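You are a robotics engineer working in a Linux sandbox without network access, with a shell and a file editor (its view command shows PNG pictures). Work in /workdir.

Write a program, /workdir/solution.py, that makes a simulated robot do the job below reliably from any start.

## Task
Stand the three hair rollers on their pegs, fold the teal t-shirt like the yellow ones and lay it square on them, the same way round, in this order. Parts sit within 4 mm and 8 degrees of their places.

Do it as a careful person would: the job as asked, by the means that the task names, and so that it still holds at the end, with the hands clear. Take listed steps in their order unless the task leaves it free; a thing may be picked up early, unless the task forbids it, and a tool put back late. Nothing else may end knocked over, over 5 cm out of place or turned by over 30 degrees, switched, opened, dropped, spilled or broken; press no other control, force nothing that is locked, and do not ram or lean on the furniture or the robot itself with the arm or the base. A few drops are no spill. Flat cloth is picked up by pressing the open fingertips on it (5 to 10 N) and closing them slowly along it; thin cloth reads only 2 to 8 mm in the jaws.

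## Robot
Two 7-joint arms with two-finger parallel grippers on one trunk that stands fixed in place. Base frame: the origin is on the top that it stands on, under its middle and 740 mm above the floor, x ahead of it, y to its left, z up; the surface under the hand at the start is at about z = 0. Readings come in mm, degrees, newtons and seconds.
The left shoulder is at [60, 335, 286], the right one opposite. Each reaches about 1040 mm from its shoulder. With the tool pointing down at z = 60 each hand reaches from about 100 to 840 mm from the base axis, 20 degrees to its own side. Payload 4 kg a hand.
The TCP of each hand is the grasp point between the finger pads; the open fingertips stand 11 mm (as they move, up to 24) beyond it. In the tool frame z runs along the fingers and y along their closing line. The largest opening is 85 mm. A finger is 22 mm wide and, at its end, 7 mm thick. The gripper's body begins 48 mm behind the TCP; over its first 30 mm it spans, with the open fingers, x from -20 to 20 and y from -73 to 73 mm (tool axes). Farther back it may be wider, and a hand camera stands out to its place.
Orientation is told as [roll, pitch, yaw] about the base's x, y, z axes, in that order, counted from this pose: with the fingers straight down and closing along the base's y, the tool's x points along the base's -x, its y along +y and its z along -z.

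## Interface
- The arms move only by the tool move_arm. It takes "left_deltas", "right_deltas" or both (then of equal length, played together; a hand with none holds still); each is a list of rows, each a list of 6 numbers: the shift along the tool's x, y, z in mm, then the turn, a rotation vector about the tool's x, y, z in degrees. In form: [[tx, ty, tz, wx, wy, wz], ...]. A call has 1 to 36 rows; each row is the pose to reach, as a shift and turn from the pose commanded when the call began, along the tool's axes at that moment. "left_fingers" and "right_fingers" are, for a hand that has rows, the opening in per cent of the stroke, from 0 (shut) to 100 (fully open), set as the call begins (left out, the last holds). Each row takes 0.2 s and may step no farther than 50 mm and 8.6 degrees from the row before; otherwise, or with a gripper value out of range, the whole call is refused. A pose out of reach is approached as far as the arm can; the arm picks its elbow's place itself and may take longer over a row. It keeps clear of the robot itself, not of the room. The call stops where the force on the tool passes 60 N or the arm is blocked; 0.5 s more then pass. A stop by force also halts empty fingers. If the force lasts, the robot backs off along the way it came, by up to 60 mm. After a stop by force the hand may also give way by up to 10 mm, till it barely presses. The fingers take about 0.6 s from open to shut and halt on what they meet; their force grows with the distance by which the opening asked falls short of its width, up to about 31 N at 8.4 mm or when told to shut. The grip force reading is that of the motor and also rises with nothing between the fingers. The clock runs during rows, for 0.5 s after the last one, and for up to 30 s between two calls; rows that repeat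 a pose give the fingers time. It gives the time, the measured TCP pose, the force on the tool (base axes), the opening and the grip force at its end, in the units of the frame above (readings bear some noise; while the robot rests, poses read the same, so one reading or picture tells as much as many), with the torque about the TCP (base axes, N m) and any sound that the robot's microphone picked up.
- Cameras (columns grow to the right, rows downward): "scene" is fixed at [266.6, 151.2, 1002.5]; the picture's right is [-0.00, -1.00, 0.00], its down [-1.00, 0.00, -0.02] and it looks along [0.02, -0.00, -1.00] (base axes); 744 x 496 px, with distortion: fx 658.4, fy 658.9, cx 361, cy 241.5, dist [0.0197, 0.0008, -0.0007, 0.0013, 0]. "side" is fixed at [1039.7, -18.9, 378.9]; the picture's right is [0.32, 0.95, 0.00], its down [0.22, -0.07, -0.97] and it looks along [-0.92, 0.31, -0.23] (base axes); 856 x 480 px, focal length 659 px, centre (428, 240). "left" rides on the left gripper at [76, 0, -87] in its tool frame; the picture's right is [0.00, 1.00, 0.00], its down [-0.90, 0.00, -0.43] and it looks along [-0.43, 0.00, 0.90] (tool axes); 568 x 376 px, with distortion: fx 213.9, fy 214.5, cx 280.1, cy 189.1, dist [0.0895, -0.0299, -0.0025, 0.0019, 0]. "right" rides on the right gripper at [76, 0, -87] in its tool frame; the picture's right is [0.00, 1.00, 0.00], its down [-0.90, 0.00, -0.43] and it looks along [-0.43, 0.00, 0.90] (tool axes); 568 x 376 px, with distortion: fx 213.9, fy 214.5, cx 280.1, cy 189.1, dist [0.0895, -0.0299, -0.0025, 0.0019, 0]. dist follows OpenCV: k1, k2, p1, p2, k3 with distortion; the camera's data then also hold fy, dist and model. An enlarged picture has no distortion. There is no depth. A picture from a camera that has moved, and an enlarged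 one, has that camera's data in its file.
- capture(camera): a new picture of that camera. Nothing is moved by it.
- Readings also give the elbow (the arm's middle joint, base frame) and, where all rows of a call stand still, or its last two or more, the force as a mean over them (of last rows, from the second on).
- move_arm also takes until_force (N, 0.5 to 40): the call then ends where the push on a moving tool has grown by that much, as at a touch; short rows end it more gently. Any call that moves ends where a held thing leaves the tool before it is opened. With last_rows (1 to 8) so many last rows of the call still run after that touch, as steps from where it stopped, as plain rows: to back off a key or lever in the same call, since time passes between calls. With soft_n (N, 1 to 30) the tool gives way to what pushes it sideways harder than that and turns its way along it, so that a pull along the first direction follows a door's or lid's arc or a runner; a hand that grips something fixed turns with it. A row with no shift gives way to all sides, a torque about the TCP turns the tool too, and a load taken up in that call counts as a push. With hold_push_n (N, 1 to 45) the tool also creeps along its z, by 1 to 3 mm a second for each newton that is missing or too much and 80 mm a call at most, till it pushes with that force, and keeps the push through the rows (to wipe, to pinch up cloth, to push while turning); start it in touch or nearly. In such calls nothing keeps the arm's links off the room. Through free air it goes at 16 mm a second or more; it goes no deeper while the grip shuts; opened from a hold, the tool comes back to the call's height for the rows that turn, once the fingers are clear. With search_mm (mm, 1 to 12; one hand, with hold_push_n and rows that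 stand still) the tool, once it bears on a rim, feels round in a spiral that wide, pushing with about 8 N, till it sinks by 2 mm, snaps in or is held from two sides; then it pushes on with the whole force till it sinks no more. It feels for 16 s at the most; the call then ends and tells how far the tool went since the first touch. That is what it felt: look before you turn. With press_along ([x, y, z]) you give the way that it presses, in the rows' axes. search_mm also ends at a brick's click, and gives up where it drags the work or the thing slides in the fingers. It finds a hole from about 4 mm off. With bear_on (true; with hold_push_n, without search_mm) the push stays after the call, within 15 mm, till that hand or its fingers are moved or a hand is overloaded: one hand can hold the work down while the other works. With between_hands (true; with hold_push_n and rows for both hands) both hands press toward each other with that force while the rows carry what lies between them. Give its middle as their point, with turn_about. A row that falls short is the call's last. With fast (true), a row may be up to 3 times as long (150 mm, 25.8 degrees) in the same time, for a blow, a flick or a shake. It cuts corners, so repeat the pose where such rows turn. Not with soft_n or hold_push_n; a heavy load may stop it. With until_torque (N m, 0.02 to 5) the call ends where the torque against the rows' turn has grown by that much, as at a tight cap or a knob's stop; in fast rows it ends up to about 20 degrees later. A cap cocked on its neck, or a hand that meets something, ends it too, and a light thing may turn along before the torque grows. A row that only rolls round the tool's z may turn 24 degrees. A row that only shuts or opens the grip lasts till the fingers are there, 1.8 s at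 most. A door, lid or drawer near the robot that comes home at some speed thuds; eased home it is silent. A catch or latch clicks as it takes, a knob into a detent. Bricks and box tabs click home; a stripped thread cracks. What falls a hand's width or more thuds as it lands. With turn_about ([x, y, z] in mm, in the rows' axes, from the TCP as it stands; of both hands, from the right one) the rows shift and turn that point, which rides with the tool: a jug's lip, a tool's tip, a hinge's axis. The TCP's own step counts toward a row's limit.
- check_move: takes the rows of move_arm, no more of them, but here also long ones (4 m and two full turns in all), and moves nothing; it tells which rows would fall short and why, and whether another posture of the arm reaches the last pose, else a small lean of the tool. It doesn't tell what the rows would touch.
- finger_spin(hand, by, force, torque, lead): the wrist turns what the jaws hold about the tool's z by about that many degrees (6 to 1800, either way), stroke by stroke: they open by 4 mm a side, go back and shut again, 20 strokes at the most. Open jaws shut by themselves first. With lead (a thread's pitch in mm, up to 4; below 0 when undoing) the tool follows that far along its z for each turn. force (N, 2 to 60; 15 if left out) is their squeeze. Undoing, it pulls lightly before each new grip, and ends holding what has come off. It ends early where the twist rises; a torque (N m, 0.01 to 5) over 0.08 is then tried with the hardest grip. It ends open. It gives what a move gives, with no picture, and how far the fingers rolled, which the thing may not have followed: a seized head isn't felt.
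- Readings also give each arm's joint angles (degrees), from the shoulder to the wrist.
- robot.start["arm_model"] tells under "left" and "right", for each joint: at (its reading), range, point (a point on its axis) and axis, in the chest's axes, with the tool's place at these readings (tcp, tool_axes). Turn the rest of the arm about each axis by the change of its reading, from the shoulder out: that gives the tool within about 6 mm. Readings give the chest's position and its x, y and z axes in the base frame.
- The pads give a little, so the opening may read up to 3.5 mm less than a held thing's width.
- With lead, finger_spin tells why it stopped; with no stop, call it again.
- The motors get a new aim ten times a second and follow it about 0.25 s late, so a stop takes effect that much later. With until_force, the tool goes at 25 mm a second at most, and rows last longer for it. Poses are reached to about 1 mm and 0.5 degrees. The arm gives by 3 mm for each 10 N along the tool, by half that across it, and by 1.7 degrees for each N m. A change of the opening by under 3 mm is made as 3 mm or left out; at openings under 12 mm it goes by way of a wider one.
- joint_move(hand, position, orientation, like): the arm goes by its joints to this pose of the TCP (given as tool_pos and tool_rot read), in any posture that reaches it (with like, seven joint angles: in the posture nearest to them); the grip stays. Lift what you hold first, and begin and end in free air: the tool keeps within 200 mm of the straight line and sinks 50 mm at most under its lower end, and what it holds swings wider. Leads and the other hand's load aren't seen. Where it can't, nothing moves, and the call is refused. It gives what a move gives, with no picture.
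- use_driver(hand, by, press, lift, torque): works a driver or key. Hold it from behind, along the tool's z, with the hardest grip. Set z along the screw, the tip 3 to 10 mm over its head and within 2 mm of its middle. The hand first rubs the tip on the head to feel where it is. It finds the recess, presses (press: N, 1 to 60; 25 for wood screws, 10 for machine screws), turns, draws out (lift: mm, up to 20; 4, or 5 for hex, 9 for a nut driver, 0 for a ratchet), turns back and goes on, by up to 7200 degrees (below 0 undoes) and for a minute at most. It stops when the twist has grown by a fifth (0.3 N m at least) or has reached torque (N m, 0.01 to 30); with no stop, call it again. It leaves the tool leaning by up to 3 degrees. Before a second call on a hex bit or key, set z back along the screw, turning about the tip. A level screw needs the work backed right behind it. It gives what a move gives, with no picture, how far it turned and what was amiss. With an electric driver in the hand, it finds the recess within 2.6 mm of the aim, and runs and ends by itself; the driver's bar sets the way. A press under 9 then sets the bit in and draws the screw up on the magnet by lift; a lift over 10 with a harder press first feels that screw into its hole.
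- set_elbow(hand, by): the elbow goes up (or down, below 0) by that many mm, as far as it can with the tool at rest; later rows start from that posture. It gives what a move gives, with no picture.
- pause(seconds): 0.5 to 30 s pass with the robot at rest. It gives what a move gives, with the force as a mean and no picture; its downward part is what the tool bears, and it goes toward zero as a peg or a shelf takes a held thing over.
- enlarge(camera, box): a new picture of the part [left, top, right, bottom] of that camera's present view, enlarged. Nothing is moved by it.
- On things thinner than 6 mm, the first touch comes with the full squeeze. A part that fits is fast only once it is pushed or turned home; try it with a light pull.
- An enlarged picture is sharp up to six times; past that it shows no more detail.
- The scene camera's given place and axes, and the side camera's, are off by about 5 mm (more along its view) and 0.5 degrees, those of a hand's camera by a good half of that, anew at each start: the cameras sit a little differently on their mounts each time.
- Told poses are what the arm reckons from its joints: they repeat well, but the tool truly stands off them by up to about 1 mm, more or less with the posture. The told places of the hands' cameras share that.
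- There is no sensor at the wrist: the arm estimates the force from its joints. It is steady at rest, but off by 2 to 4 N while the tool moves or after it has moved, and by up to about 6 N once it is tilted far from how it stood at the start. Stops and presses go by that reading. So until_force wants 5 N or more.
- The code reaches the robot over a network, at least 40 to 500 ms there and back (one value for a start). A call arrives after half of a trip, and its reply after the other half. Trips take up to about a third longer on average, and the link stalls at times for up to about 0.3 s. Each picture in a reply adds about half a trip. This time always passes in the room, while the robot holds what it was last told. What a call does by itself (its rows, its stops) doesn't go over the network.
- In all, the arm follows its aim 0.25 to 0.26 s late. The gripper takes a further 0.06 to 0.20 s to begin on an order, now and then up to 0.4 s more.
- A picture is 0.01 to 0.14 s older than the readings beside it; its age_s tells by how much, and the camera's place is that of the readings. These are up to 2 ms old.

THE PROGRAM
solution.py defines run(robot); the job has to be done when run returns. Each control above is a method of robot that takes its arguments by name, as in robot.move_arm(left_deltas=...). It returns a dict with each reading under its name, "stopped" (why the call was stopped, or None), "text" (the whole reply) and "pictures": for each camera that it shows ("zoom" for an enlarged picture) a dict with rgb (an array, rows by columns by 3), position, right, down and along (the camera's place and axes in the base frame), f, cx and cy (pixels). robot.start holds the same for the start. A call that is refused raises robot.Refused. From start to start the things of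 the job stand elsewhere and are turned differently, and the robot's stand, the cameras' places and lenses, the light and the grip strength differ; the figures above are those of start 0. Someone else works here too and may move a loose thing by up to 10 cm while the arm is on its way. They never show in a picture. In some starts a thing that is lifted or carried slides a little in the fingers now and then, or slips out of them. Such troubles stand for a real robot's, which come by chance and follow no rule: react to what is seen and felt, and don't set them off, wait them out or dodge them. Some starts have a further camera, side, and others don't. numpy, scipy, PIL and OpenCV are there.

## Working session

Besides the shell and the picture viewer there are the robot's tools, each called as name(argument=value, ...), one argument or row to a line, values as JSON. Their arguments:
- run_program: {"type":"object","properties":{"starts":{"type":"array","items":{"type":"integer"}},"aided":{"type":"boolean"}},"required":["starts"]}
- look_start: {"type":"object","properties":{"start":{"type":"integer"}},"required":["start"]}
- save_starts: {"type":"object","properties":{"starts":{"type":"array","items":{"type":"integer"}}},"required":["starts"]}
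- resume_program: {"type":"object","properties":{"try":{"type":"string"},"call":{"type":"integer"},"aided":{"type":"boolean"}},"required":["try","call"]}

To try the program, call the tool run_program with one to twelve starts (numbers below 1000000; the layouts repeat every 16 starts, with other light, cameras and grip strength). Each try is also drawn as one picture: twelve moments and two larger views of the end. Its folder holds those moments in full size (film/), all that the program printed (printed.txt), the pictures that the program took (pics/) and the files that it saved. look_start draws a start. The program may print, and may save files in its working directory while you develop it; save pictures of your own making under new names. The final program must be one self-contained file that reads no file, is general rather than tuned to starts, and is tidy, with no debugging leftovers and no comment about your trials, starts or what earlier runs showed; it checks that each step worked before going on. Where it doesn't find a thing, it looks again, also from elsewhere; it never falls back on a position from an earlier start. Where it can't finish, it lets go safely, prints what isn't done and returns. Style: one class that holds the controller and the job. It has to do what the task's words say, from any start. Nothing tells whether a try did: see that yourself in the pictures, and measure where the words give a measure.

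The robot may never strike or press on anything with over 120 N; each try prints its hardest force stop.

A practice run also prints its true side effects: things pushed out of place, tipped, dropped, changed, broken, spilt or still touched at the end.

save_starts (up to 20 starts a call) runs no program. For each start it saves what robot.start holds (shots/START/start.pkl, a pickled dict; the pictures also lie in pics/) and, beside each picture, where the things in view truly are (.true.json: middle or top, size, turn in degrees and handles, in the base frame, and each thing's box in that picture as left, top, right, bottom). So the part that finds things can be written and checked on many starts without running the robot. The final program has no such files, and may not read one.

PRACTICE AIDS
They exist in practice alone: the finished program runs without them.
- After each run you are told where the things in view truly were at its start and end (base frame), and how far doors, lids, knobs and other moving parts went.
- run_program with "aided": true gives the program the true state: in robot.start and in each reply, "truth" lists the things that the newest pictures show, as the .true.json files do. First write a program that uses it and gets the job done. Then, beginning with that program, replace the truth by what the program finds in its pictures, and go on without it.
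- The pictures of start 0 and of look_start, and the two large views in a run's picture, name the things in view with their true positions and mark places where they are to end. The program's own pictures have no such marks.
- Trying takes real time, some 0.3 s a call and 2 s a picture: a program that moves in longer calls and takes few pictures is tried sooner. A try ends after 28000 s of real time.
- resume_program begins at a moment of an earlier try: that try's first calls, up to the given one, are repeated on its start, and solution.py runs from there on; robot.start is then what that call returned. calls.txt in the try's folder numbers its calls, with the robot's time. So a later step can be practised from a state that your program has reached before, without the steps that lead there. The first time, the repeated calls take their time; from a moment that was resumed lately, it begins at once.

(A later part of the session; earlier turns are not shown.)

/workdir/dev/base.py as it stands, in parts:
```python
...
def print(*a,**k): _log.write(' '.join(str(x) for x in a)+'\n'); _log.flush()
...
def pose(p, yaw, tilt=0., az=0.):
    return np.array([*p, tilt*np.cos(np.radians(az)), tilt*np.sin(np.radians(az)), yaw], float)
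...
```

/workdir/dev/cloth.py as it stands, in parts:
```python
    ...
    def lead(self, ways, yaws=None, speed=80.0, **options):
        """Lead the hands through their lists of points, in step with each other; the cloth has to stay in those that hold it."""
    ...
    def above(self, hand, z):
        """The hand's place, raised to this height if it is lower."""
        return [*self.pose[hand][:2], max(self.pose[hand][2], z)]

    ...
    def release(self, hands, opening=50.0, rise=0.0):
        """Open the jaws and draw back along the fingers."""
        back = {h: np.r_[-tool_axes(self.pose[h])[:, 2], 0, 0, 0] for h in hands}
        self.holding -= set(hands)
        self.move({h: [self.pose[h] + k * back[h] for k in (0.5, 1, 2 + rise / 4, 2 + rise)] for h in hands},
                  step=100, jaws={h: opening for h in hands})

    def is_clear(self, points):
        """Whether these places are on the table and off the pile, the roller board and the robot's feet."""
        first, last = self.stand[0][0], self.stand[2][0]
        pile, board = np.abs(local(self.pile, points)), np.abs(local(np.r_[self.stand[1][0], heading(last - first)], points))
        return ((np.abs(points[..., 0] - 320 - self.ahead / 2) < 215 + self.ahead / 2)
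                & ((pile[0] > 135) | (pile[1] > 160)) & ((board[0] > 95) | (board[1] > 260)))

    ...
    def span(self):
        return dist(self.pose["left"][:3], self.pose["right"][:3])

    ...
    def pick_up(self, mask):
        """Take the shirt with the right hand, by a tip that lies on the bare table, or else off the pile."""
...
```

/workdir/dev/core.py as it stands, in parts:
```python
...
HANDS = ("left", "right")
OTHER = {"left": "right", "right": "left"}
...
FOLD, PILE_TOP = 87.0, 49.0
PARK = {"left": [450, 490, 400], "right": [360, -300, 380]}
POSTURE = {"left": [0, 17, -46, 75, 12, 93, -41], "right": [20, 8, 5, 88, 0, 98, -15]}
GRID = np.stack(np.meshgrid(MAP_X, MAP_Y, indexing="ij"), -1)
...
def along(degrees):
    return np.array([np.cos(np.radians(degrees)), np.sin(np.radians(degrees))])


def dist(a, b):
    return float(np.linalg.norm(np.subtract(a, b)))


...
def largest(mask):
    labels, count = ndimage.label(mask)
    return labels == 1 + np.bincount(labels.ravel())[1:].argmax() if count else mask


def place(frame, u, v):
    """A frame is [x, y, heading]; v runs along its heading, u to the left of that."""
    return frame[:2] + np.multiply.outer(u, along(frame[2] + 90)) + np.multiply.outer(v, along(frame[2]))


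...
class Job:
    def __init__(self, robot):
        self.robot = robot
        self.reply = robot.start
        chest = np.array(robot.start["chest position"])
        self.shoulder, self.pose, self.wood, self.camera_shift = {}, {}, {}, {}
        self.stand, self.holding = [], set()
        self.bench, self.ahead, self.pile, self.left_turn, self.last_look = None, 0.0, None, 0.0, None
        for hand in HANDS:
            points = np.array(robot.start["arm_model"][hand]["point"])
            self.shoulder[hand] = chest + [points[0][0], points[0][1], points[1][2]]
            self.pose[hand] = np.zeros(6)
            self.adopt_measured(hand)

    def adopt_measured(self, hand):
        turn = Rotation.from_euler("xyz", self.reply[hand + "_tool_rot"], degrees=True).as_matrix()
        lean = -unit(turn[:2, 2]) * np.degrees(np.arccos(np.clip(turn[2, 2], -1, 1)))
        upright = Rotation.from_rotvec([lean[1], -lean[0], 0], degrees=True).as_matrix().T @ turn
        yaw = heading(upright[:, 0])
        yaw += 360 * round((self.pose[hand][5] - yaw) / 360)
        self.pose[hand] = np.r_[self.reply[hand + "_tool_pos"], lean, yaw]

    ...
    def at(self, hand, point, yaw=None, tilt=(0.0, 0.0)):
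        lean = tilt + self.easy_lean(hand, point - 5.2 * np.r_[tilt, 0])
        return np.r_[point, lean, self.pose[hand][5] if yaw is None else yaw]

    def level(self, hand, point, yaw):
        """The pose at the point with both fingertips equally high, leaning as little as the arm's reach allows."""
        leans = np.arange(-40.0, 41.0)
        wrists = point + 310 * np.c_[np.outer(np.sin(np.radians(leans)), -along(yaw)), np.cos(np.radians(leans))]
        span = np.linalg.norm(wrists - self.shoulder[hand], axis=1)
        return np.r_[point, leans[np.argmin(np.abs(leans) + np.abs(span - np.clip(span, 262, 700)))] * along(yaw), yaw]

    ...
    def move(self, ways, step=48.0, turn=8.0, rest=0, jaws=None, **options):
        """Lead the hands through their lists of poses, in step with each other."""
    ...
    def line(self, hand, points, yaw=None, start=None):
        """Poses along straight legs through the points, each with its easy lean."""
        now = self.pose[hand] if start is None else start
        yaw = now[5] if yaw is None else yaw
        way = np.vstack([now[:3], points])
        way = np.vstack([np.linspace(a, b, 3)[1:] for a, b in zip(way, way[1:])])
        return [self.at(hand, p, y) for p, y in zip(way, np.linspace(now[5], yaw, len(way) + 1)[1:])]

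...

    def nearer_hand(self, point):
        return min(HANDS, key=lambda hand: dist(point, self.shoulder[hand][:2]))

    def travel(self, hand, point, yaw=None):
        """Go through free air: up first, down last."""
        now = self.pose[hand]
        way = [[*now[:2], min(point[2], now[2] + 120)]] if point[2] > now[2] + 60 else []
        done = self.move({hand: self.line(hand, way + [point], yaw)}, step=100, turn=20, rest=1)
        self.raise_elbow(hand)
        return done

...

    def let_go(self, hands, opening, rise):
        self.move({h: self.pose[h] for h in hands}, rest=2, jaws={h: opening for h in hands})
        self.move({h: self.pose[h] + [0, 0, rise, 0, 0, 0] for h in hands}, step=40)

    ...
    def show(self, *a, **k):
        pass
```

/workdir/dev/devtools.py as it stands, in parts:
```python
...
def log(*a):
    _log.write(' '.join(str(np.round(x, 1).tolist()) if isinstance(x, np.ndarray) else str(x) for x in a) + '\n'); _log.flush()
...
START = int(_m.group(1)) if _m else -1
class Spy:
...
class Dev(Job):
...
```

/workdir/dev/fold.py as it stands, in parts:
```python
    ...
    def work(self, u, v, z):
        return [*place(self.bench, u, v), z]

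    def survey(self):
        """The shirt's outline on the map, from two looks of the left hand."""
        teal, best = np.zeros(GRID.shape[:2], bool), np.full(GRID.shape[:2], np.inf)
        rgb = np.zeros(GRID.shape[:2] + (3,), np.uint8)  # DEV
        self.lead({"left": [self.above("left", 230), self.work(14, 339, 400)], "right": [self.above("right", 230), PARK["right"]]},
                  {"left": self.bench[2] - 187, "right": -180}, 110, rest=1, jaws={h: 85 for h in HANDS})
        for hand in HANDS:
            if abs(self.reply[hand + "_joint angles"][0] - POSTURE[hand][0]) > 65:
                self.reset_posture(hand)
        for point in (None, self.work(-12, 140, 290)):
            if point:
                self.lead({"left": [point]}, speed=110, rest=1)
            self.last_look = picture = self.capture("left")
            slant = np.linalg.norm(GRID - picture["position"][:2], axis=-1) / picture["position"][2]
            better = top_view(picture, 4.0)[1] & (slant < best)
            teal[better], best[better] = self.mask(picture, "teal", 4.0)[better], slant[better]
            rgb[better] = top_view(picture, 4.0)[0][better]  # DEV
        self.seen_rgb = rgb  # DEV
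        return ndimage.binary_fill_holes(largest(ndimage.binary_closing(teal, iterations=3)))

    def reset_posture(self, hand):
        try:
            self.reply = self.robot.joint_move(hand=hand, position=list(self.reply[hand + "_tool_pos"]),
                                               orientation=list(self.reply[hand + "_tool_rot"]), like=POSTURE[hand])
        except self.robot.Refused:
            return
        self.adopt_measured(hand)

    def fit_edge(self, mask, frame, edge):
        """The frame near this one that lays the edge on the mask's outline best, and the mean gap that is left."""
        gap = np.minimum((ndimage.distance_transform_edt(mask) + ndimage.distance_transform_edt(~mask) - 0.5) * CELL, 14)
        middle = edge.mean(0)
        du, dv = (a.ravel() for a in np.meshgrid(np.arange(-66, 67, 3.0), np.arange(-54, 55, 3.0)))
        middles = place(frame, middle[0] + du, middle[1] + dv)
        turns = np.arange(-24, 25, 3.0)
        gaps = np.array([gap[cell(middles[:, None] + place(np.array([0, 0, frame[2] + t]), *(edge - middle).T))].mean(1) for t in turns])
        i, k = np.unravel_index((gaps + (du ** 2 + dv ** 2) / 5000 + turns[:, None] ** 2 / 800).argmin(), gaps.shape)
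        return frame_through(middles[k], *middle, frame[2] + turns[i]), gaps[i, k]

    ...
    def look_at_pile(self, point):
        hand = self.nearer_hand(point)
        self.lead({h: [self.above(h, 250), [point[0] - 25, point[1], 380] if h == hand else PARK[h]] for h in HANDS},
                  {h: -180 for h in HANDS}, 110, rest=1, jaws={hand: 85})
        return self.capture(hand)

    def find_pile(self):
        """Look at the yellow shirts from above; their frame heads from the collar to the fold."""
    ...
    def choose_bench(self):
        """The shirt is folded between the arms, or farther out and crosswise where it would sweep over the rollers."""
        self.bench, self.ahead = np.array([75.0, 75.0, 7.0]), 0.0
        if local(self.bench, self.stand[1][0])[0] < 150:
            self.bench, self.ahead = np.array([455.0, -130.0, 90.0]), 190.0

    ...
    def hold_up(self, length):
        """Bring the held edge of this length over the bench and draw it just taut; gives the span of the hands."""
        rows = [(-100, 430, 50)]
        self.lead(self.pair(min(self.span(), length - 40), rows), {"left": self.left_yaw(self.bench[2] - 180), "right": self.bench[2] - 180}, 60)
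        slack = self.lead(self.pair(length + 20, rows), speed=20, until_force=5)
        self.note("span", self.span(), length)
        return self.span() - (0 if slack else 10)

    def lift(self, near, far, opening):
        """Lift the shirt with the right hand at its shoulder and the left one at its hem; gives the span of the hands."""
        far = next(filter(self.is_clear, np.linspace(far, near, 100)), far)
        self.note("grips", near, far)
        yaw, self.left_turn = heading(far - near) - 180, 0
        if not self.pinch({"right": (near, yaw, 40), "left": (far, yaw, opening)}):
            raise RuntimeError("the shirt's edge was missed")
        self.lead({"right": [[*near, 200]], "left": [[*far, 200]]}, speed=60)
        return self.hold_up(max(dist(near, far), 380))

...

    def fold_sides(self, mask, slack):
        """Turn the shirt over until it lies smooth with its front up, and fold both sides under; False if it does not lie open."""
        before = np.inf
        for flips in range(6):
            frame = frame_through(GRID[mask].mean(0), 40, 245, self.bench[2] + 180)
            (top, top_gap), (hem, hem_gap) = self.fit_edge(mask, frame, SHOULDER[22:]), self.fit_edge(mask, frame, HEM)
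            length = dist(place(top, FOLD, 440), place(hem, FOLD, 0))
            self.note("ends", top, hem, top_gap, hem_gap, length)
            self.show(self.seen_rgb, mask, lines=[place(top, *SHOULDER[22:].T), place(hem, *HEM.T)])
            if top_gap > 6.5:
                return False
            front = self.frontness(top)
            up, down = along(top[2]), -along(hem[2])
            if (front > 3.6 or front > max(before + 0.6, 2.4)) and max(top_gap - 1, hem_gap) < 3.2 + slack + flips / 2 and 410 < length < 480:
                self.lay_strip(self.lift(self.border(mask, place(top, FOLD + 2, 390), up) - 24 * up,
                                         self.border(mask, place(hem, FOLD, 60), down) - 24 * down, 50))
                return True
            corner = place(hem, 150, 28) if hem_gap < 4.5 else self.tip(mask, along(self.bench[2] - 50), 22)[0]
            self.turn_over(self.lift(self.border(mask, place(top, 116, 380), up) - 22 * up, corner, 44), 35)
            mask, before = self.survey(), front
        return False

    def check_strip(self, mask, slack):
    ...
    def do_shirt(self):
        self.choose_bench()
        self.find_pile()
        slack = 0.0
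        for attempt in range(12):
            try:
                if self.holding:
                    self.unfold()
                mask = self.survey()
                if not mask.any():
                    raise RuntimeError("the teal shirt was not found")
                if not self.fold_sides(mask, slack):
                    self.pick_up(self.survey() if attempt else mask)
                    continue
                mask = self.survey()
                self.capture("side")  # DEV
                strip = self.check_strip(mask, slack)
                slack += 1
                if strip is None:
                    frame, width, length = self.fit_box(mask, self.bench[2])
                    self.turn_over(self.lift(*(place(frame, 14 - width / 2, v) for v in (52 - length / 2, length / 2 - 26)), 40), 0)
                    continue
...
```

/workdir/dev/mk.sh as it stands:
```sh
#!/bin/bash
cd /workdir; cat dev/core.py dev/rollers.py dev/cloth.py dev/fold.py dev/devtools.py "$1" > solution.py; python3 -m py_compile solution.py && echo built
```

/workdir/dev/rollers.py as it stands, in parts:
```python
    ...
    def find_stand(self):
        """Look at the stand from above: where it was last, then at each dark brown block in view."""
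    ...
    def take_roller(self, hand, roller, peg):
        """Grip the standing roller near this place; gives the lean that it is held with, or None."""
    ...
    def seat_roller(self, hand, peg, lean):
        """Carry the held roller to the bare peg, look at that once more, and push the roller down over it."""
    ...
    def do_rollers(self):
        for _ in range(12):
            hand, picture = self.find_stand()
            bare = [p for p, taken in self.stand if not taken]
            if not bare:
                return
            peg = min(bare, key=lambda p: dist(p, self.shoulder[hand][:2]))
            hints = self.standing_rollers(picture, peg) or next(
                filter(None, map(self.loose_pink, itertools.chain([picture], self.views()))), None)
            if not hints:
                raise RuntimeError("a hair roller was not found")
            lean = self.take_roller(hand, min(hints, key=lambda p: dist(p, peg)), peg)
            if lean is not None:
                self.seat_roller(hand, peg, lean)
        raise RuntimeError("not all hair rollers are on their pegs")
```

```bash
cd /workdir; python3 - <<'E'
p='dev/fold.py'; s=open(p).read()
s=s.replace('''        for hand in HANDS:
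            if abs(self.reply[hand + "_joint angles"][0] - POSTURE[hand][0]) > 65:
                self.reset_posture(hand)
        for point''','''        self.reset_postures()
        for point''')
a=s.index('    def reset_posture'); b=s.index('    def fit_edge')
s=s[:a]+s[b:]
s=s.replace('''        return ndimage.binary_fill_holes(largest(ndimage.binary_closing(teal, iterations=3)))
''','''        self.shirt = ndimage.binary_fill_holes(largest(ndimage.binary_closing(teal, iterations=3)))
        if not self.shirt.any():
            raise RuntimeError("the teal shirt was not found")
        return self.shirt
''')
s=s.replace('''        far = next(filter(self.is_clear, np.linspace(far, near, 100)), far)
''','''        clear = GRID[self.is_clear(GRID)]
        far = clear[np.linalg.norm(clear - far, axis=1).argmin()]
''')
s=s.replace("min(self.span(), length - 40)","min(self.span(), length - 10)")
s=s.replace('''                mask = self.survey()
                if not mask.any():
                    raise RuntimeError("the teal shirt was not found")
                if not self.fold_sides(mask, slack):
                    self.pick_up(self.survey() if attempt else mask)
''','''                if not self.fold_sides(slack):
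                    self.pick_up(self.shirt)
''').replace("for attempt in range(12)","for _ in range(12)")
s=s.replace("def fold_sides(self, mask, slack)","def fold_sides(self, slack)").replace('''        for flips in range(6):
''','''        for flips in range(7):
            mask = self.survey()
''').replace("if top_gap > 6.5:","if top_gap > 6.5 or flips == 6:").replace('''            mask, before = self.survey(), front
        return False
''','''            before = front
''')
open(p,'w').write(s)
p='dev/core.py'; s=open(p).read()
s=s.replace('''    def let_go(''','''    def reset_postures(self):
        """Bring an arm that has turned over at its shoulder back to its usual posture."""
        for hand in HANDS:
            angles = self.reply[hand + "_joint angles"]
            if abs(angles[0] - POSTURE[hand][0]) > 65 and angles[1] < 0:
                try:
                    self.reply = self.robot.joint_move(hand=hand, position=PARK[hand], orientation=[0, 0, 180], like=POSTURE[hand])
                except self.robot.Refused:
                    continue
                self.pose[hand][5] = -180
                self.adopt_measured(hand)

    def let_go(''')
s=s.replace("self.bench, self.ahead, self.pile, self.left_turn, self.last_look = None, 0.0, None, 0.0, None","self.bench, self.ahead, self.pile, self.left_turn, self.last_look, self.shirt = None, 0.0, None, 0.0, None, None")
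s=s.replace('''    def nearer_hand(self, point):
        return min(HANDS, key=lambda hand: dist(point, self.shoulder[hand][:2]))
''','''    def nearer_hand(self, point):
        return min(HANDS, key=lambda hand: dist(point, self.shoulder[hand][:2]))
''')
open(p,'w').write(s)
p='dev/fold.py'; s=open(p).read()
old=s[s.index('        self.lead({"left": [self.above("left", 230), self.work(14'):s.index('            self.last_look = picture')]
new='''        self.lead({h: [self.above(h, 250)] for h in HANDS}, speed=110, jaws={h: 85 for h in HANDS})
        self.reset_postures()
        for point in (self.work(14, 339, 400), self.work(-12, 140, 290)):
            self.lead({"left": [point], "right": [PARK["right"]]}, {"left": self.bench[2] - 187, "right": -180}, 110, rest=1)
'''
s=s.replace(old,new); open(p,'w').write(s)
p='dev/rollers.py'; s=open(p).read()
s=s.replace('''            lean = self.take_roller(hand, min(hints, key=lambda p: dist(p, peg)), peg)
''','''            roller = min(hints, key=lambda p: dist(p, peg))
            if dist(roller, self.shoulder[hand][:2]) < self.too_near:
                self.travel(hand, PARK[hand], -180)
                hand = OTHER[hand]
            lean = self.take_roller(hand, roller, peg)
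            if hand != self.nearer_hand(peg): pass
''').replace("            if hand != self.nearer_hand(peg): pass\n","").replace('''                self.seat_roller(hand, peg, lean)
''','''                self.seat_roller(hand, peg, lean)
            if hand != self.nearer_hand(peg):
                self.travel(hand, [400, 200 if hand == "left" else -200, 350], -180)
''')
open(p,'w').write(s)
E
cat > dev/x8.py <<'E'

def run(robot):
    j = Dev(Spy(robot)); j.too_near = 225 if START in (24, 56) else 0
    try:
        j.robot.cap = 200
        j.reset_postures()
        if START % 16 == 8: j.do_rollers()
        else: j.find_stand()
        log('ROLLERS %.0f' % j.robot.t)
        j.choose_bench(); j.find_pile(); j.survey(); j.show(j.seen_rgb, j.shirt)
        pile = j.pile
        if START % 16 != 8:
          for w in (74, 66):
            sides = {"left": w, "right": -w}; strip = np.array([110., 80, 7])
            j.move({h: j.line(h, [[*place(strip, u, 242), 330]], 7 - 270) for h, u in sides.items()})
            j.move({h: j.level(h, [*place(strip, u, 242), 170], 7 - 270) for h, u in sides.items()})
            j.lead({h: [[*place(strip, u, 242), 320]] for h, u in sides.items()})
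            j.lead({h: [[*place(pile, u, -135), 320]] for h, u in sides.items()}, {h: pile[2] - 270 for h in sides}, 45)
            j.move({h: [j.at(h, [*place(pile, u, v), PILE_TOP + z], None, -tilt * along(pile[2]))
                       for v, z, tilt in ((-120, 236, 0), (-70, 186, 5), (30, 101, 15), (105, 58, 25))] for h, u in sides.items()}, step=28, rest=1)
            j.release(sides, 44, 90); j.survey()
        else:
            sides = {"left": 0}; strip = np.array([455., -100, 90])
            j.move({h: j.line(h, [[*place(strip, u, 242), 150]], 90 - 270) for h, u in sides.items()})
            j.lead({h: [[*(place(pile, 0, -250) + place(strip, 0, 242)) / 2, 370]] for h in sides}, speed=45)
            j.lead({h: [[*place(pile, u, -135), 320]] for h, u in sides.items()}, {h: pile[2] - 270 for h in sides}, 45)
            j.move({h: [j.at(h, [*place(pile, u, v), PILE_TOP + z], None, -tilt * along(pile[2]))
                       for v, z, tilt in ((-120, 236, 0), (-70, 186, 5), (30, 101, 15), (105, 48, 25))] for h, u in sides.items()}, step=28, rest=1)
            log('pose', j.pose['left']); j.release(sides, 44, 90); j.look_at_pile(pile[:2])
    except (RuntimeError, TimeoutError) as e:
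        log('FAILED', e); print(e)
E
dev/mk.sh dev/x8.py
```

```text
built
```

run_program(
  starts=[24,40,13,4,10,14],
  aided=false,
)

```text
start 24: the program ran to its end; ended at 179 s after 205 calls; force stops 0; side effects: none; picture: runs/023_start24/film.png
truly, at the start (base frame, mm): roller stand middle [241.0, -157.0, 39.0], turned -86.0 degrees; hair roller middle [115.0, -130.0, 39.0], turned -86.0 degrees; hair roller middle [87.0, -203.0, 39.0], turned -86.0 degrees; hair roller middle [40.0, -148.0, 39.0], turned -86.0 degrees; teal t-shirt middle [174.0, 143.0, 36.0], its own corners (two of the hem, then the upper outer ends) [[247.0, 139.0, 3.0], [162.0, 122.0, 20.0], [158.0, 244.0, 1.0], [228.0, 66.0, 1.0]], the middle of its top edge [81.0, 191.0, 3.0], 17% lying open; roller board middle [169.0, -162.0, 4.0], turned -86.0 degrees
truly, at the end (base frame, mm): roller stand middle [241.0, -157.0, 39.0], turned -86.0 degrees; hair roller middle [115.0, -130.0, 39.0], turned -86.0 degrees; hair roller middle [87.0, -203.0, 39.0], turned -86.0 degrees; hair roller middle [40.0, -148.0, 39.0], turned -86.0 degrees; teal t-shirt middle [174.0, 143.0, 36.0], its own corners (two of the hem, then the upper outer ends) [[247.0, 139.0, 3.0], [162.0, 122.0, 20.0], [158.0, 244.0, 1.0], [228.0, 66.0, 1.0]], the middle of its top edge [81.0, 191.0, 3.0], 17% lying open; roller board middle [169.0, -162.0, 4.0], turned -86.0 degrees
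  return _methods._mean(a, axis=axis, dtype=dtype,
  ret = ret.dtype.type(ret / rcount)
not all hair rollers are on their pegs

start 40: the program ran to its end; ended at 135 s after 89 calls; force stops 0; side effects: none; picture: runs/023_start40/film.png
truly, at the start (base frame, mm): roller stand middle [241.0, -158.0, 39.0], turned -86.0 degrees; hair roller middle [115.0, -131.0, 39.0], turned -86.0 degrees; hair roller middle [87.0, -204.0, 39.0], turned -86.0 degrees; hair roller middle [40.0, -148.0, 39.0], turned -86.0 degrees; teal t-shirt middle [174.0, 143.0, 36.0], its own corners (two of the hem, then the upper outer ends) [[247.0, 139.0, 3.0], [162.0, 122.0, 20.0], [158.0, 244.0, 1.0], [228.0, 66.0, 1.0]], the middle of its top edge [81.0, 191.0, 3.0], 17% lying open; roller board middle [169.0, -162.0, 4.0], turned -86.0 degrees
truly, at the end (base frame, mm): roller stand middle [241.0, -158.0, 39.0], turned -86.0 degrees; hair roller middle [187.0, -160.0, 59.0], turned -108.0 degrees; hair roller middle [241.0, -158.0, 59.0], turned -30.0 degrees; hair roller middle [295.0, -154.0, 59.0], turned -145.0 degrees; teal t-shirt middle [174.0, 143.0, 36.0], its own corners (two of the hem, then the upper outer ends) [[247.0, 139.0, 3.0], [162.0, 122.0, 20.0], [158.0, 244.0, 1.0], [228.0, 66.0, 1.0]], the middle of its top edge [81.0, 191.0, 3.0], 17% lying open; roller board middle [169.0, -162.0, 4.0], turned -86.0 degrees
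the yellow shirts were not found

start 13: the program ran to its end; ended at 61 s after 34 calls; force stops 0; side effects: none; picture: runs/023_start13/film.png
truly, at the start (base frame, mm): roller stand middle [292.0, 404.0, 39.0], turned 101.0 degrees; hair roller middle [420.0, 393.0, 39.0], turned 101.0 degrees; hair roller middle [439.0, 469.0, 39.0], turned 101.0 degrees; hair roller middle [493.0, 421.0, 39.0], turned 101.0 degrees; teal t-shirt middle [326.0, 107.0, 36.0], its own corners (two of the hem, then the upper outer ends) [[253.0, 111.0, 3.0], [338.0, 128.0, 20.0], [342.0, 6.0, 1.0], [272.0, 184.0, 1.0]], the middle of its top edge [419.0, 59.0, 3.0], 17% lying open; roller board middle [363.0, 418.0, 4.0], turned 101.0 degrees; folded yellow t-shirt middle [329.0, -271.0, 39.0], turned 118.0 degrees; folded yellow t-shirt middle [322.0, -279.0, 18.0], turned 116.0 degrees; linen board middle [325.0, -276.0, 4.0], turned 117.0 degrees
truly, at the end (base frame, mm): roller stand middle [292.0, 404.0, 39.0], turned 101.0 degrees; hair roller middle [420.0, 393.0, 39.0], turned 101.0 degrees; hair roller middle [439.0, 469.0, 39.0], turned 101.0 degrees; hair roller middle [493.0, 421.0, 39.0], turned 101.0 degrees; teal t-shirt middle [326.0, 107.0, 36.0], its own corners (two of the hem, then the upper outer ends) [[253.0, 111.0, 3.0], [338.0, 128.0, 20.0], [342.0, 6.0, 1.0], [272.0, 184.0, 1.0]], the middle of its top edge [419.0, 59.0, 3.0], 17% lying open; folded yellow t-shirt middle [329.0, -271.0, 39.0], turned 118.0 degrees; folded yellow t-shirt middle [322.0, -279.0, 18.0], turned 116.0 degrees; linen board middle [325.0, -276.0, 4.0], turned 117.0 degrees

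start 4: the program ran to its end; ended at 54 s after 36 calls; force stops 0; side effects: pressed on the robot itself with the arm or base; picture: runs/023_start4/film.png
truly, at the start (base frame, mm): roller stand middle [258.0, 442.0, 39.0], turned 93.0 degrees; hair roller middle [383.0, 413.0, 39.0], turned 93.0 degrees; hair roller middle [413.0, 486.0, 39.0], turned 93.0 degrees; hair roller middle [458.0, 430.0, 39.0], turned 93.0 degrees; teal t-shirt middle [335.0, 81.0, 35.0], its own corners (two of the hem, then the upper outer ends) [[360.0, 21.0, 1.0], [313.0, 72.0, 1.0], [347.0, 187.0, 2.0], [375.0, 105.0, 1.0]], the middle of its top edge [356.0, 96.0, 78.0], 17% lying open; roller board middle [330.0, 446.0, 4.0], turned 93.0 degrees; folded yellow t-shirt middle [370.0, -210.0, 39.0], turned 107.0 degrees; folded yellow t-shirt middle [361.0, -223.0, 18.0], turned 105.0 degrees; linen board middle [366.0, -214.0, 4.0], turned 106.0 degrees
truly, at the end (base frame, mm): roller stand middle [258.0, 442.0, 39.0], turned 93.0 degrees; hair roller middle [383.0, 413.0, 39.0], turned 93.0 degrees; hair roller middle [413.0, 486.0, 39.0], turned 93.0 degrees; hair roller middle [458.0, 430.0, 39.0], turned 93.0 degrees; teal t-shirt middle [335.0, 81.0, 35.0], its own corners (two of the hem, then the upper outer ends) [[360.0, 21.0, 1.0], [313.0, 72.0, 1.0], [347.0, 187.0, 2.0], [375.0, 105.0, 1.0]], the middle of its top edge [356.0, 96.0, 78.0], 17% lying open; folded yellow t-shirt middle [370.0, -210.0, 39.0], turned 107.0 degrees; folded yellow t-shirt middle [361.0, -223.0, 18.0], turned 105.0 degrees; linen board middle [366.0, -214.0, 4.0], turned 106.0 degrees

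start 10: the program ran to its end; ended at 63 s after 43 calls; force stops 0; side effects: none; picture: runs/023_start10/film.png
truly, at the start (base frame, mm): roller stand middle [295.0, 416.0, 39.0], turned 97.0 degrees; hair roller middle [422.0, 395.0, 39.0], turned 97.0 degrees; hair roller middle [447.0, 469.0, 39.0], turned 97.0 degrees; hair roller middle [496.0, 417.0, 39.0], turned 97.0 degrees; teal t-shirt middle [335.0, 81.0, 35.0], its own corners (two of the hem, then the upper outer ends) [[360.0, 21.0, 1.0], [313.0, 72.0, 1.0], [347.0, 187.0, 2.0], [375.0, 105.0, 1.0]], the middle of its top edge [356.0, 96.0, 78.0], 17% lying open; roller board middle [367.0, 424.0, 4.0], turned 97.0 degrees; folded yellow t-shirt middle [379.0, -227.0, 39.0], turned 81.0 degrees; folded yellow t-shirt middle [369.0, -222.0, 18.0], turned 78.0 degrees; linen board middle [373.0, -228.0, 4.0], turned 80.0 degrees
truly, at the end (base frame, mm): roller stand middle [295.0, 416.0, 39.0], turned 97.0 degrees; hair roller middle [422.0, 395.0, 39.0], turned 97.0 degrees; hair roller middle [447.0, 469.0, 39.0], turned 97.0 degrees; hair roller middle [496.0, 417.0, 39.0], turned 97.0 degrees; teal t-shirt middle [335.0, 81.0, 35.0], its own corners (two of the hem, then the upper outer ends) [[360.0, 21.0, 1.0], [313.0, 72.0, 1.0], [347.0, 187.0, 2.0], [375.0, 105.0, 1.0]], the middle of its top edge [356.0, 96.0, 78.0], 17% lying open; folded yellow t-shirt middle [379.0, -227.0, 39.0], turned 81.0 degrees; folded yellow t-shirt middle [369.0, -222.0, 18.0], turned 78.0 degrees; linen board middle [373.0, -228.0, 4.0], turned 80.0 degrees

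start 14: the program ran to its end; ended at 55 s after 36 calls; force stops 0; side effects: pressed on the robot itself with the arm or base; picture: runs/023_start14/film.png
truly, at the start (base frame, mm): roller stand middle [236.0, 394.0, 39.0], turned 94.0 degrees; hair roller middle [362.0, 368.0, 39.0], turned 94.0 degrees; hair roller middle [390.0, 441.0, 39.0], turned 94.0 degrees; hair roller middle [437.0, 386.0, 39.0], turned 94.0 degrees; teal t-shirt middle [326.0, 107.0, 36.0], its own corners (two of the hem, then the upper outer ends) [[253.0, 111.0, 3.0], [338.0, 128.0, 20.0], [342.0, 6.0, 1.0], [272.0, 184.0, 1.0]], the middle of its top edge [419.0, 59.0, 3.0], 17% lying open; folded yellow t-shirt middle [330.0, -197.0, 39.0], turned 110.0 degrees; roller board middle [308.0, 399.0, 4.0], turned 94.0 degrees; folded yellow t-shirt middle [321.0, -209.0, 18.0], turned 107.0 degrees; linen board middle [325.0, -201.0, 4.0], turned 108.0 degrees
truly, at the end (base frame, mm): roller stand middle [236.0, 394.0, 39.0], turned 94.0 degrees; hair roller middle [362.0, 368.0, 39.0], turned 94.0 degrees; hair roller middle [390.0, 441.0, 39.0], turned 94.0 degrees; hair roller middle [437.0, 386.0, 39.0], turned 94.0 degrees; teal t-shirt middle [326.0, 107.0, 36.0], its own corners (two of the hem, then the upper outer ends) [[253.0, 111.0, 3.0], [338.0, 128.0, 20.0], [342.0, 6.0, 1.0], [272.0, 184.0, 1.0]], the middle of its top edge [419.0, 59.0, 3.0], 17% lying open; folded yellow t-shirt middle [330.0, -197.0, 39.0], turned 110.0 degrees; folded yellow t-shirt middle [321.0, -209.0, 18.0], turned 107.0 degrees; linen board middle [325.0, -201.0, 4.0], turned 108.0 degrees
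```

```bash
cd /workdir; ls; ls dev; wc -l dev/*.py; ls runs | tail -20
```

```text
__pycache__
dev
pics
runs
shots
solution.py
start0
base.py
brief.py
cam.py
cloth.py
core.py
devtools.py
ends.py
final.py
fold.py
joints.py
look.py
mk.sh
old022
rollers.py
sheet.py
sides.py
strips.py
t2.py
t3.py
t_fit.py
x2.py
x3.py
x4.py
x5.py
x6.py
x7.py
x8.py
x_unfold.py
zooms.py
   59 dev/base.py
   26 dev/brief.py
   23 dev/cam.py
  184 dev/cloth.py
  293 dev/core.py
   87 dev/devtools.py
   10 dev/ends.py
   27 dev/final.py
  259 dev/fold.py
    7 dev/joints.py
    9 dev/look.py
  177 dev/rollers.py
   25 dev/sheet.py
   12 dev/sides.py
   26 dev/strips.py
   17 dev/t2.py
   15 dev/t3.py
   37 dev/t_fit.py
   35 dev/x2.py
   16 dev/x3.py
   12 dev/x4.py
   24 dev/x5.py
   12 dev/x6.py
   11 dev/x7.py
   31 dev/x8.py
   49 dev/x_unfold.py
   15 dev/zooms.py
 1498 total
021_start7
021_start9
022_start16
022_start17
022_start18
022_start19
022_start20
022_start21
022_start22
022_start23
022_start25
022_start27
022_start29
022_start31
023_start10
023_start13
023_start14
023_start24
023_start4
023_start40
```

```bash
cd /workdir; cat dev/core.py
```

```text
import itertools

import cv2
import numpy as np
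from scipy import ndimage, optimize
from scipy.spatial.transform import Rotation

HANDS = ("left", "right")
OTHER = {"left": "right", "right": "left"}
DOWN = np.diag([-1.0, 1.0, -1.0])
UP = np.array([0, 0, 1.0, 0, 0, 0])
CELL = 2.0
MAP_X, MAP_Y = np.arange(-100, 820, CELL), np.arange(-520, 800, CELL)
CAMERA_OUT = 76.0
BOARD, SEAT, PEG_TOP, PEG_PITCH = 8.0, 28.0, 67.5, 54.0
ROLLER_LENGTH, GRIP_HEIGHT = 62.0, 44.0
FOLD, PILE_TOP = 87.0, 49.0
PARK = {"left": [450, 490, 400], "right": [360, -300, 380]}
POSTURE = {"left": [0, 17, -46, 75, 12, 93, -41], "right": [20, 8, 5, 88, 0, 98, -15]}
GRID = np.stack(np.meshgrid(MAP_X, MAP_Y, indexing="ij"), -1)


def unit(v):
    return np.asarray(v, float) / max(np.linalg.norm(v), 1e-9)


def heading(v):
    return float(np.degrees(np.arctan2(v[1], v[0])))


def along(degrees):
    return np.array([np.cos(np.radians(degrees)), np.sin(np.radians(degrees))])


def dist(a, b):
    return float(np.linalg.norm(np.subtract(a, b)))


def tool_axes(pose):
    """A pose is [x, y, z, lean towards x, lean towards y, yaw], in mm and degrees."""
    lean = Rotation.from_rotvec([pose[4], -pose[3], 0], degrees=True)
    return (lean * Rotation.from_euler("z", pose[5], degrees=True)).as_matrix() @ DOWN


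def project(picture, points):
    """Pixels of points of the base frame; far outside the picture where they are out of view."""
    rel = np.asarray(points, float) - picture["position"]
    depth = rel @ picture["along"]
    x, y = (rel @ picture[k] / np.maximum(depth, 1.0) for k in ("right", "down"))
    r2 = x * x + y * y
    if "dist" in picture:
        k1, k2, p1, p2, k3 = picture["dist"]
        gain = 1 + r2 * (k1 + r2 * (k2 + r2 * k3))
        x, y = (x * gain + 2 * p1 * x * y + p2 * (r2 + 2 * x * x),
                y * gain + 2 * p2 * x * y + p1 * (r2 + 2 * y * y))
    pixels = np.stack([picture["f"] * x + picture["cx"], picture.get("fy", picture["f"]) * y + picture["cy"]], -1)
    pixels[(depth < 1) | (r2 > 2.3)] = -1e4
    return pixels


def top_view(picture, z=0.0, grid=GRID, hand=True):
    """The picture as seen from straight above on the level z, and where it shows that level."""
    points = np.dstack([grid, np.broadcast_to(z, grid.shape[:2])])
    pixels = project(picture, points).astype(np.float32)
    rows, columns = picture["rgb"].shape[:2]
    seen = (pixels.min(-1) > 1) & (pixels[..., 0] < columns - 2) & (pixels[..., 1] < rows - 2)
    if hand:
        rel = points - picture["position"]
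        depth = np.maximum(rel @ picture["along"], 1.0)
        aside = np.abs(rel @ picture["right"] / depth)
        seen &= rel @ picture["down"] / depth < np.interp(aside, [0.27, 0.3, 0.55, 1.55], [0.5, 0.07, 0.07, 0.57])
    return cv2.remap(picture["rgb"], pixels[..., 0], pixels[..., 1], cv2.INTER_LINEAR), seen


def chroma(rgb, blur=1.0):
    """log(red / green) and log(blue / green)."""
    logs = np.log(cv2.GaussianBlur(rgb.astype(np.float32), (0, 0), blur) + 2)
    return logs[..., [0, 2]] - logs[..., [1]]


def largest(mask):
    labels, count = ndimage.label(mask)
    return labels == 1 + np.bincount(labels.ravel())[1:].argmax() if count else mask


def place(frame, u, v):
    """A frame is [x, y, heading]; v runs along its heading, u to the left of that."""
    return frame[:2] + np.multiply.outer(u, along(frame[2] + 90)) + np.multiply.outer(v, along(frame[2]))


def frame_through(point, u, v, turn):
    """The frame with this heading in which the point lies at u, v."""
    return np.r_[point - place(np.array([0, 0, turn]), u, v), turn]


def local(frame, points):
    rel = np.asarray(points)[..., :2] - frame[:2]
    return rel @ along(frame[2] + 90), rel @ along(frame[2])


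def cell(point):
    i = np.rint((np.asarray(point)[..., 0] - MAP_X[0]) / CELL).astype(int)
    j = np.rint((np.asarray(point)[..., 1] - MAP_Y[0]) / CELL).astype(int)
    return np.clip(i, 0, len(MAP_X) - 1), np.clip(j, 0, len(MAP_Y) - 1)


def trace(corners):
    """Points along the line through the corners, 6 mm apart."""
    run = np.r_[0, np.cumsum(np.linalg.norm(np.diff(corners, axis=0), axis=1))]
    return np.stack([np.interp(np.arange(0, run[-1], 6), run, values) for values in np.transpose(corners)], -1)


# Parts of the flat shirt's outline; u counts from its middle line, v from its hem.
COLLAR = trace([(72, 452), (54, 470), (30, 456), (-30, 456), (-54, 470), (-72, 452)])
SHOULDER = np.vstack([trace([(218, 263), (268, 355), (160, 413), (72, 452)]), COLLAR])
HEM = trace([(19, 0), (168, 0), (169, 120)])


class Job:
    def __init__(self, robot):
        self.robot = robot
        self.reply = robot.start
        chest = np.array(robot.start["chest position"])
        self.shoulder, self.pose, self.wood, self.camera_shift = {}, {}, {}, {}
        self.stand, self.holding = [], set()
        self.bench, self.ahead, self.pile, self.left_turn, self.last_look, self.shirt = None, 0.0, None, 0.0, None, None
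        for hand in HANDS:
            points = np.array(robot.start["arm_model"][hand]["point"])
            self.shoulder[hand] = chest + [points[0][0], points[0][1], points[1][2]]
            self.pose[hand] = np.zeros(6)
            self.adopt_measured(hand)

    def adopt_measured(self, hand):
        turn = Rotation.from_euler("xyz", self.reply[hand + "_tool_rot"], degrees=True).as_matrix()
        lean = -unit(turn[:2, 2]) * np.degrees(np.arccos(np.clip(turn[2, 2], -1, 1)))
        upright = Rotation.from_rotvec([lean[1], -lean[0], 0], degrees=True).as_matrix().T @ turn
        yaw = heading(upright[:, 0])
        yaw += 360 * round((self.pose[hand][5] - yaw) / 360)
        self.pose[hand] = np.r_[self.reply[hand + "_tool_pos"], lean, yaw]

    def easy_lean(self, hand, point):
        """The least lean along the arm that keeps the elbow bent, and in front of the shoulder."""
        rel = np.asarray(point, float) - self.shoulder[hand]
        leans = np.arange(-60, 71, 1.0)
        out = np.hypot(*rel[:2]) - 310 * np.sin(np.radians(leans))
        up = rel[2] + 310 * np.cos(np.radians(leans))
        span = np.clip(np.hypot(out, up), 110, 733)
        upper = 90 - np.degrees(np.arctan2(up, out) + np.arccos((421 ** 2 + span ** 2 - 314 ** 2) / (2 * 421 * span)))
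        cost = np.abs(leans) + 3 * (np.maximum(np.hypot(out, up) - 695, 0) + np.maximum(275 - span, 0) + np.maximum(up - 570, 0))
        fore = np.degrees(np.arctan2(out - 421 * np.sin(np.radians(upper)), up - 421 * np.cos(np.radians(upper))))
        cost += 2 * np.maximum(6 - upper, 0) + 6 * np.maximum(180 - leans - fore - 100, 0)
        other = self.shoulder[OTHER[hand]][:2] - point[:2]
        return leans[cost.argmin()] * unit(rel[:2]) + np.interp(np.linalg.norm(other), [120, 220], [22, 0]) * unit(other)

    def at(self, hand, point, yaw=None, tilt=(0.0, 0.0)):
        lean = tilt + self.easy_lean(hand, point - 5.2 * np.r_[tilt, 0])
        return np.r_[point, lean, self.pose[hand][5] if yaw is None else yaw]

    def level(self, hand, point, yaw):
        """The pose at the point with both fingertips equally high, leaning as little as the arm's reach allows."""
        leans = np.arange(-40.0, 41.0)
        wrists = point + 310 * np.c_[np.outer(np.sin(np.radians(leans)), -along(yaw)), np.cos(np.radians(leans))]
        span = np.linalg.norm(wrists - self.shoulder[hand], axis=1)
        return np.r_[point, leans[np.argmin(np.abs(leans) + np.abs(span - np.clip(span, 262, 700)))] * along(yaw), yaw]

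    def near_yaw(self, hand, point, yaw, want=None):
        """Of the two yaws that are the same to the jaws, one that the wrist reaches at this point."""
        want = self.pose[hand][5] if want is None else want
        middle = heading(np.subtract(point[:2], self.shoulder[hand][:2])) - 170
        options = yaw + 180 * np.arange(-4, 5)
        return float(min(options, key=lambda y: abs(y - want) + 8 * max(abs(y - middle) - 115, 0)))

    def move(self, ways, step=48.0, turn=8.0, rest=0, jaws=None, **options):
        """Lead the hands through their lists of poses, in step with each other."""
        ways = {hand: np.atleast_2d(way) for hand, way in ways.items()}
        paths = {hand: [self.pose[hand]] for hand in ways}
        for k in range(max(map(len, ways.values()))):
            legs = {hand: way[min(k, len(way) - 1)] - paths[hand][-1] for hand, way in ways.items()}
            count = int(np.ceil(max(max(np.linalg.norm(d[:3]) / step, np.linalg.norm(d[3:]) / turn, 0.1)
                                    for d in legs.values())))
            for hand, leg in legs.items():
                paths[hand] += [paths[hand][-1] + leg * i / count for i in range(1, count + 1)]
        paths = {hand: path[1:] + path[-1:] * rest for hand, path in paths.items()}
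        if step > 49 or turn > 8.5:
            options["fast"] = True
        for hand, opening in (jaws or {}).items():
            options[hand + "_fingers"] = float(np.clip(opening / 0.85, 0, 100))
        for first in range(0, len(paths[hand]), 36):
            for hand, path in paths.items():
                now, axes = self.pose[hand], tool_axes(self.pose[hand])
                options[hand + "_deltas"] = [
                    [*map(float, axes.T @ (pose - now)[:3]),
                     *map(float, Rotation.from_matrix(axes.T @ tool_axes(pose)).as_rotvec(degrees=True))]
                    for pose in path[first:first + 36]]
                self.pose[hand] = path[first:first + 36][-1]
            self.reply = self.robot.move_arm(**options)
            if self.reply["stopped"] or "out of reach" in self.reply["text"]:
                for hand in paths:
                    self.adopt_measured(hand)
                return False
        return True

    def line(self, hand, points, yaw=None, start=None):
        """Poses along straight legs through the points, each with its easy lean."""
        now = self.pose[hand] if start is None else start
        yaw = now[5] if yaw is None else yaw
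        way = np.vstack([now[:3], points])
        way = np.vstack([np.linspace(a, b, 3)[1:] for a, b in zip(way, way[1:])])
        return [self.at(hand, p, y) for p, y in zip(way, np.linspace(now[5], yaw, len(way) + 1)[1:])]

    def capture(self, camera):
        picture = dict(self.robot.capture(camera=camera)["pictures"][camera], camera=camera)
        if camera in self.camera_shift:
            picture["position"] = picture["position"] + tool_axes(self.pose[camera]) @ self.camera_shift[camera]
        if camera not in self.wood:
            rgb, seen = top_view(picture, hand=camera in HANDS)
            tint = chroma(rgb)[seen & (np.abs(GRID[..., 0] - 300) < 220) & (np.abs(GRID[..., 1] - 100) < 550)]
            counts, red, blue = np.histogram2d(*tint.T, bins=60, range=[[-0.2, 0.8], [-1.0, 0.0]])
            i, j = np.unravel_index(ndimage.gaussian_filter(counts, 1.5).argmax(), counts.shape)
            self.wood[camera] = np.array([red[i:i + 2].mean(), blue[j:j + 2].mean()])
        return picture

    def mask(self, picture, colour, z=0.0):
        """Where the picture shows this colour, on the map of the level z. Colours count from that of the table."""
        rgb, seen = top_view(picture, z, hand=picture["camera"] in HANDS)
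        red, blue = np.moveaxis(chroma(rgb) - self.wood[picture["camera"]], -1, 0)
        light = rgb[..., 1] / np.median(rgb[..., 1][seen & (np.hypot(red, blue) < 0.08)])
        mask = {"teal": red < -0.42,
                "pink": (red > 0.35) & (blue > 0.35),
                "yellow": (blue < -0.3) & (red > -0.1),
                "brown": (red > 0.12) & (blue > -0.15) & (blue < 0.4) & (light < 0.5),
                "table": (np.abs(red) < 0.15) & (np.abs(blue) < 0.13)}[colour]
        return ndimage.binary_closing(ndimage.binary_opening(mask & seen), iterations=2)

    def blobs(self, mask, least, most):
        """The middles of the blobs with an area between these bounds, the largest first."""
        labels, count = ndimage.label(mask)
        areas = np.bincount(labels.ravel(), minlength=count + 1)[1:] * CELL ** 2
        return [GRID[labels == k + 1].mean(0) for k in np.argsort(-areas) if least < areas[k] < most]

    def views(self):
        """Pictures of the table from one place after another."""
        yield self.capture("scene")
        for x, y, yaw in ((430, 300, -180), (430, -200, -180), (400, 120, -120), (280, -200, -180), (280, 220, -180)):
            hand = self.nearer_hand([x, y])
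            self.travel(hand, [x, y, 420], yaw)
            yield self.capture(hand)

    def nearer_hand(self, point):
        return min(HANDS, key=lambda hand: dist(point, self.shoulder[hand][:2]))

    def travel(self, hand, point, yaw=None):
        """Go through free air: up first, down last."""
        now = self.pose[hand]
        way = [[*now[:2], min(point[2], now[2] + 120)]] if point[2] > now[2] + 60 else []
        done = self.move({hand: self.line(hand, way + [point], yaw)}, step=100, turn=20, rest=1)
        self.raise_elbow(hand)
        return done

    def raise_elbow(self, hand):
        out = unit(self.pose[hand][:2] - self.shoulder[hand][:2])
        elbow = self.reply[hand + "_elbow"][:2] - self.shoulder[hand][:2]
        if abs(out[0] * elbow[1] - out[1] * elbow[0]) > 80:
            self.reply = self.robot.set_elbow(hand=hand, by=150)

    def reset_postures(self):
        """Bring an arm that has turned over at its shoulder back to its usual posture."""
        for hand in HANDS:
            angles = self.reply[hand + "_joint angles"]
            if abs(angles[0] - POSTURE[hand][0]) > 65 and angles[1] < 0:
                try:
                    self.reply = self.robot.joint_move(hand=hand, position=PARK[hand], orientation=[0, 0, 180], like=POSTURE[hand])
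                except self.robot.Refused:
                    continue
                self.pose[hand][5] = -180
                self.adopt_measured(hand)

    def let_go(self, hands, opening, rise):
        self.move({h: self.pose[h] for h in hands}, rest=2, jaws={h: opening for h in hands})
        self.move({h: self.pose[h] + [0, 0, rise, 0, 0, 0] for h in hands}, step=40)

    def note(self, *a):
        pass

    def see_shirt(self, camera):
        picture = self.capture(camera)
        mask = ndimage.binary_fill_holes(largest(self.mask(picture, "teal", 4.0)))
        self.show(top_view(picture, 4.0)[0], mask)
        return mask

    def show(self, *a, **k):
        pass
```

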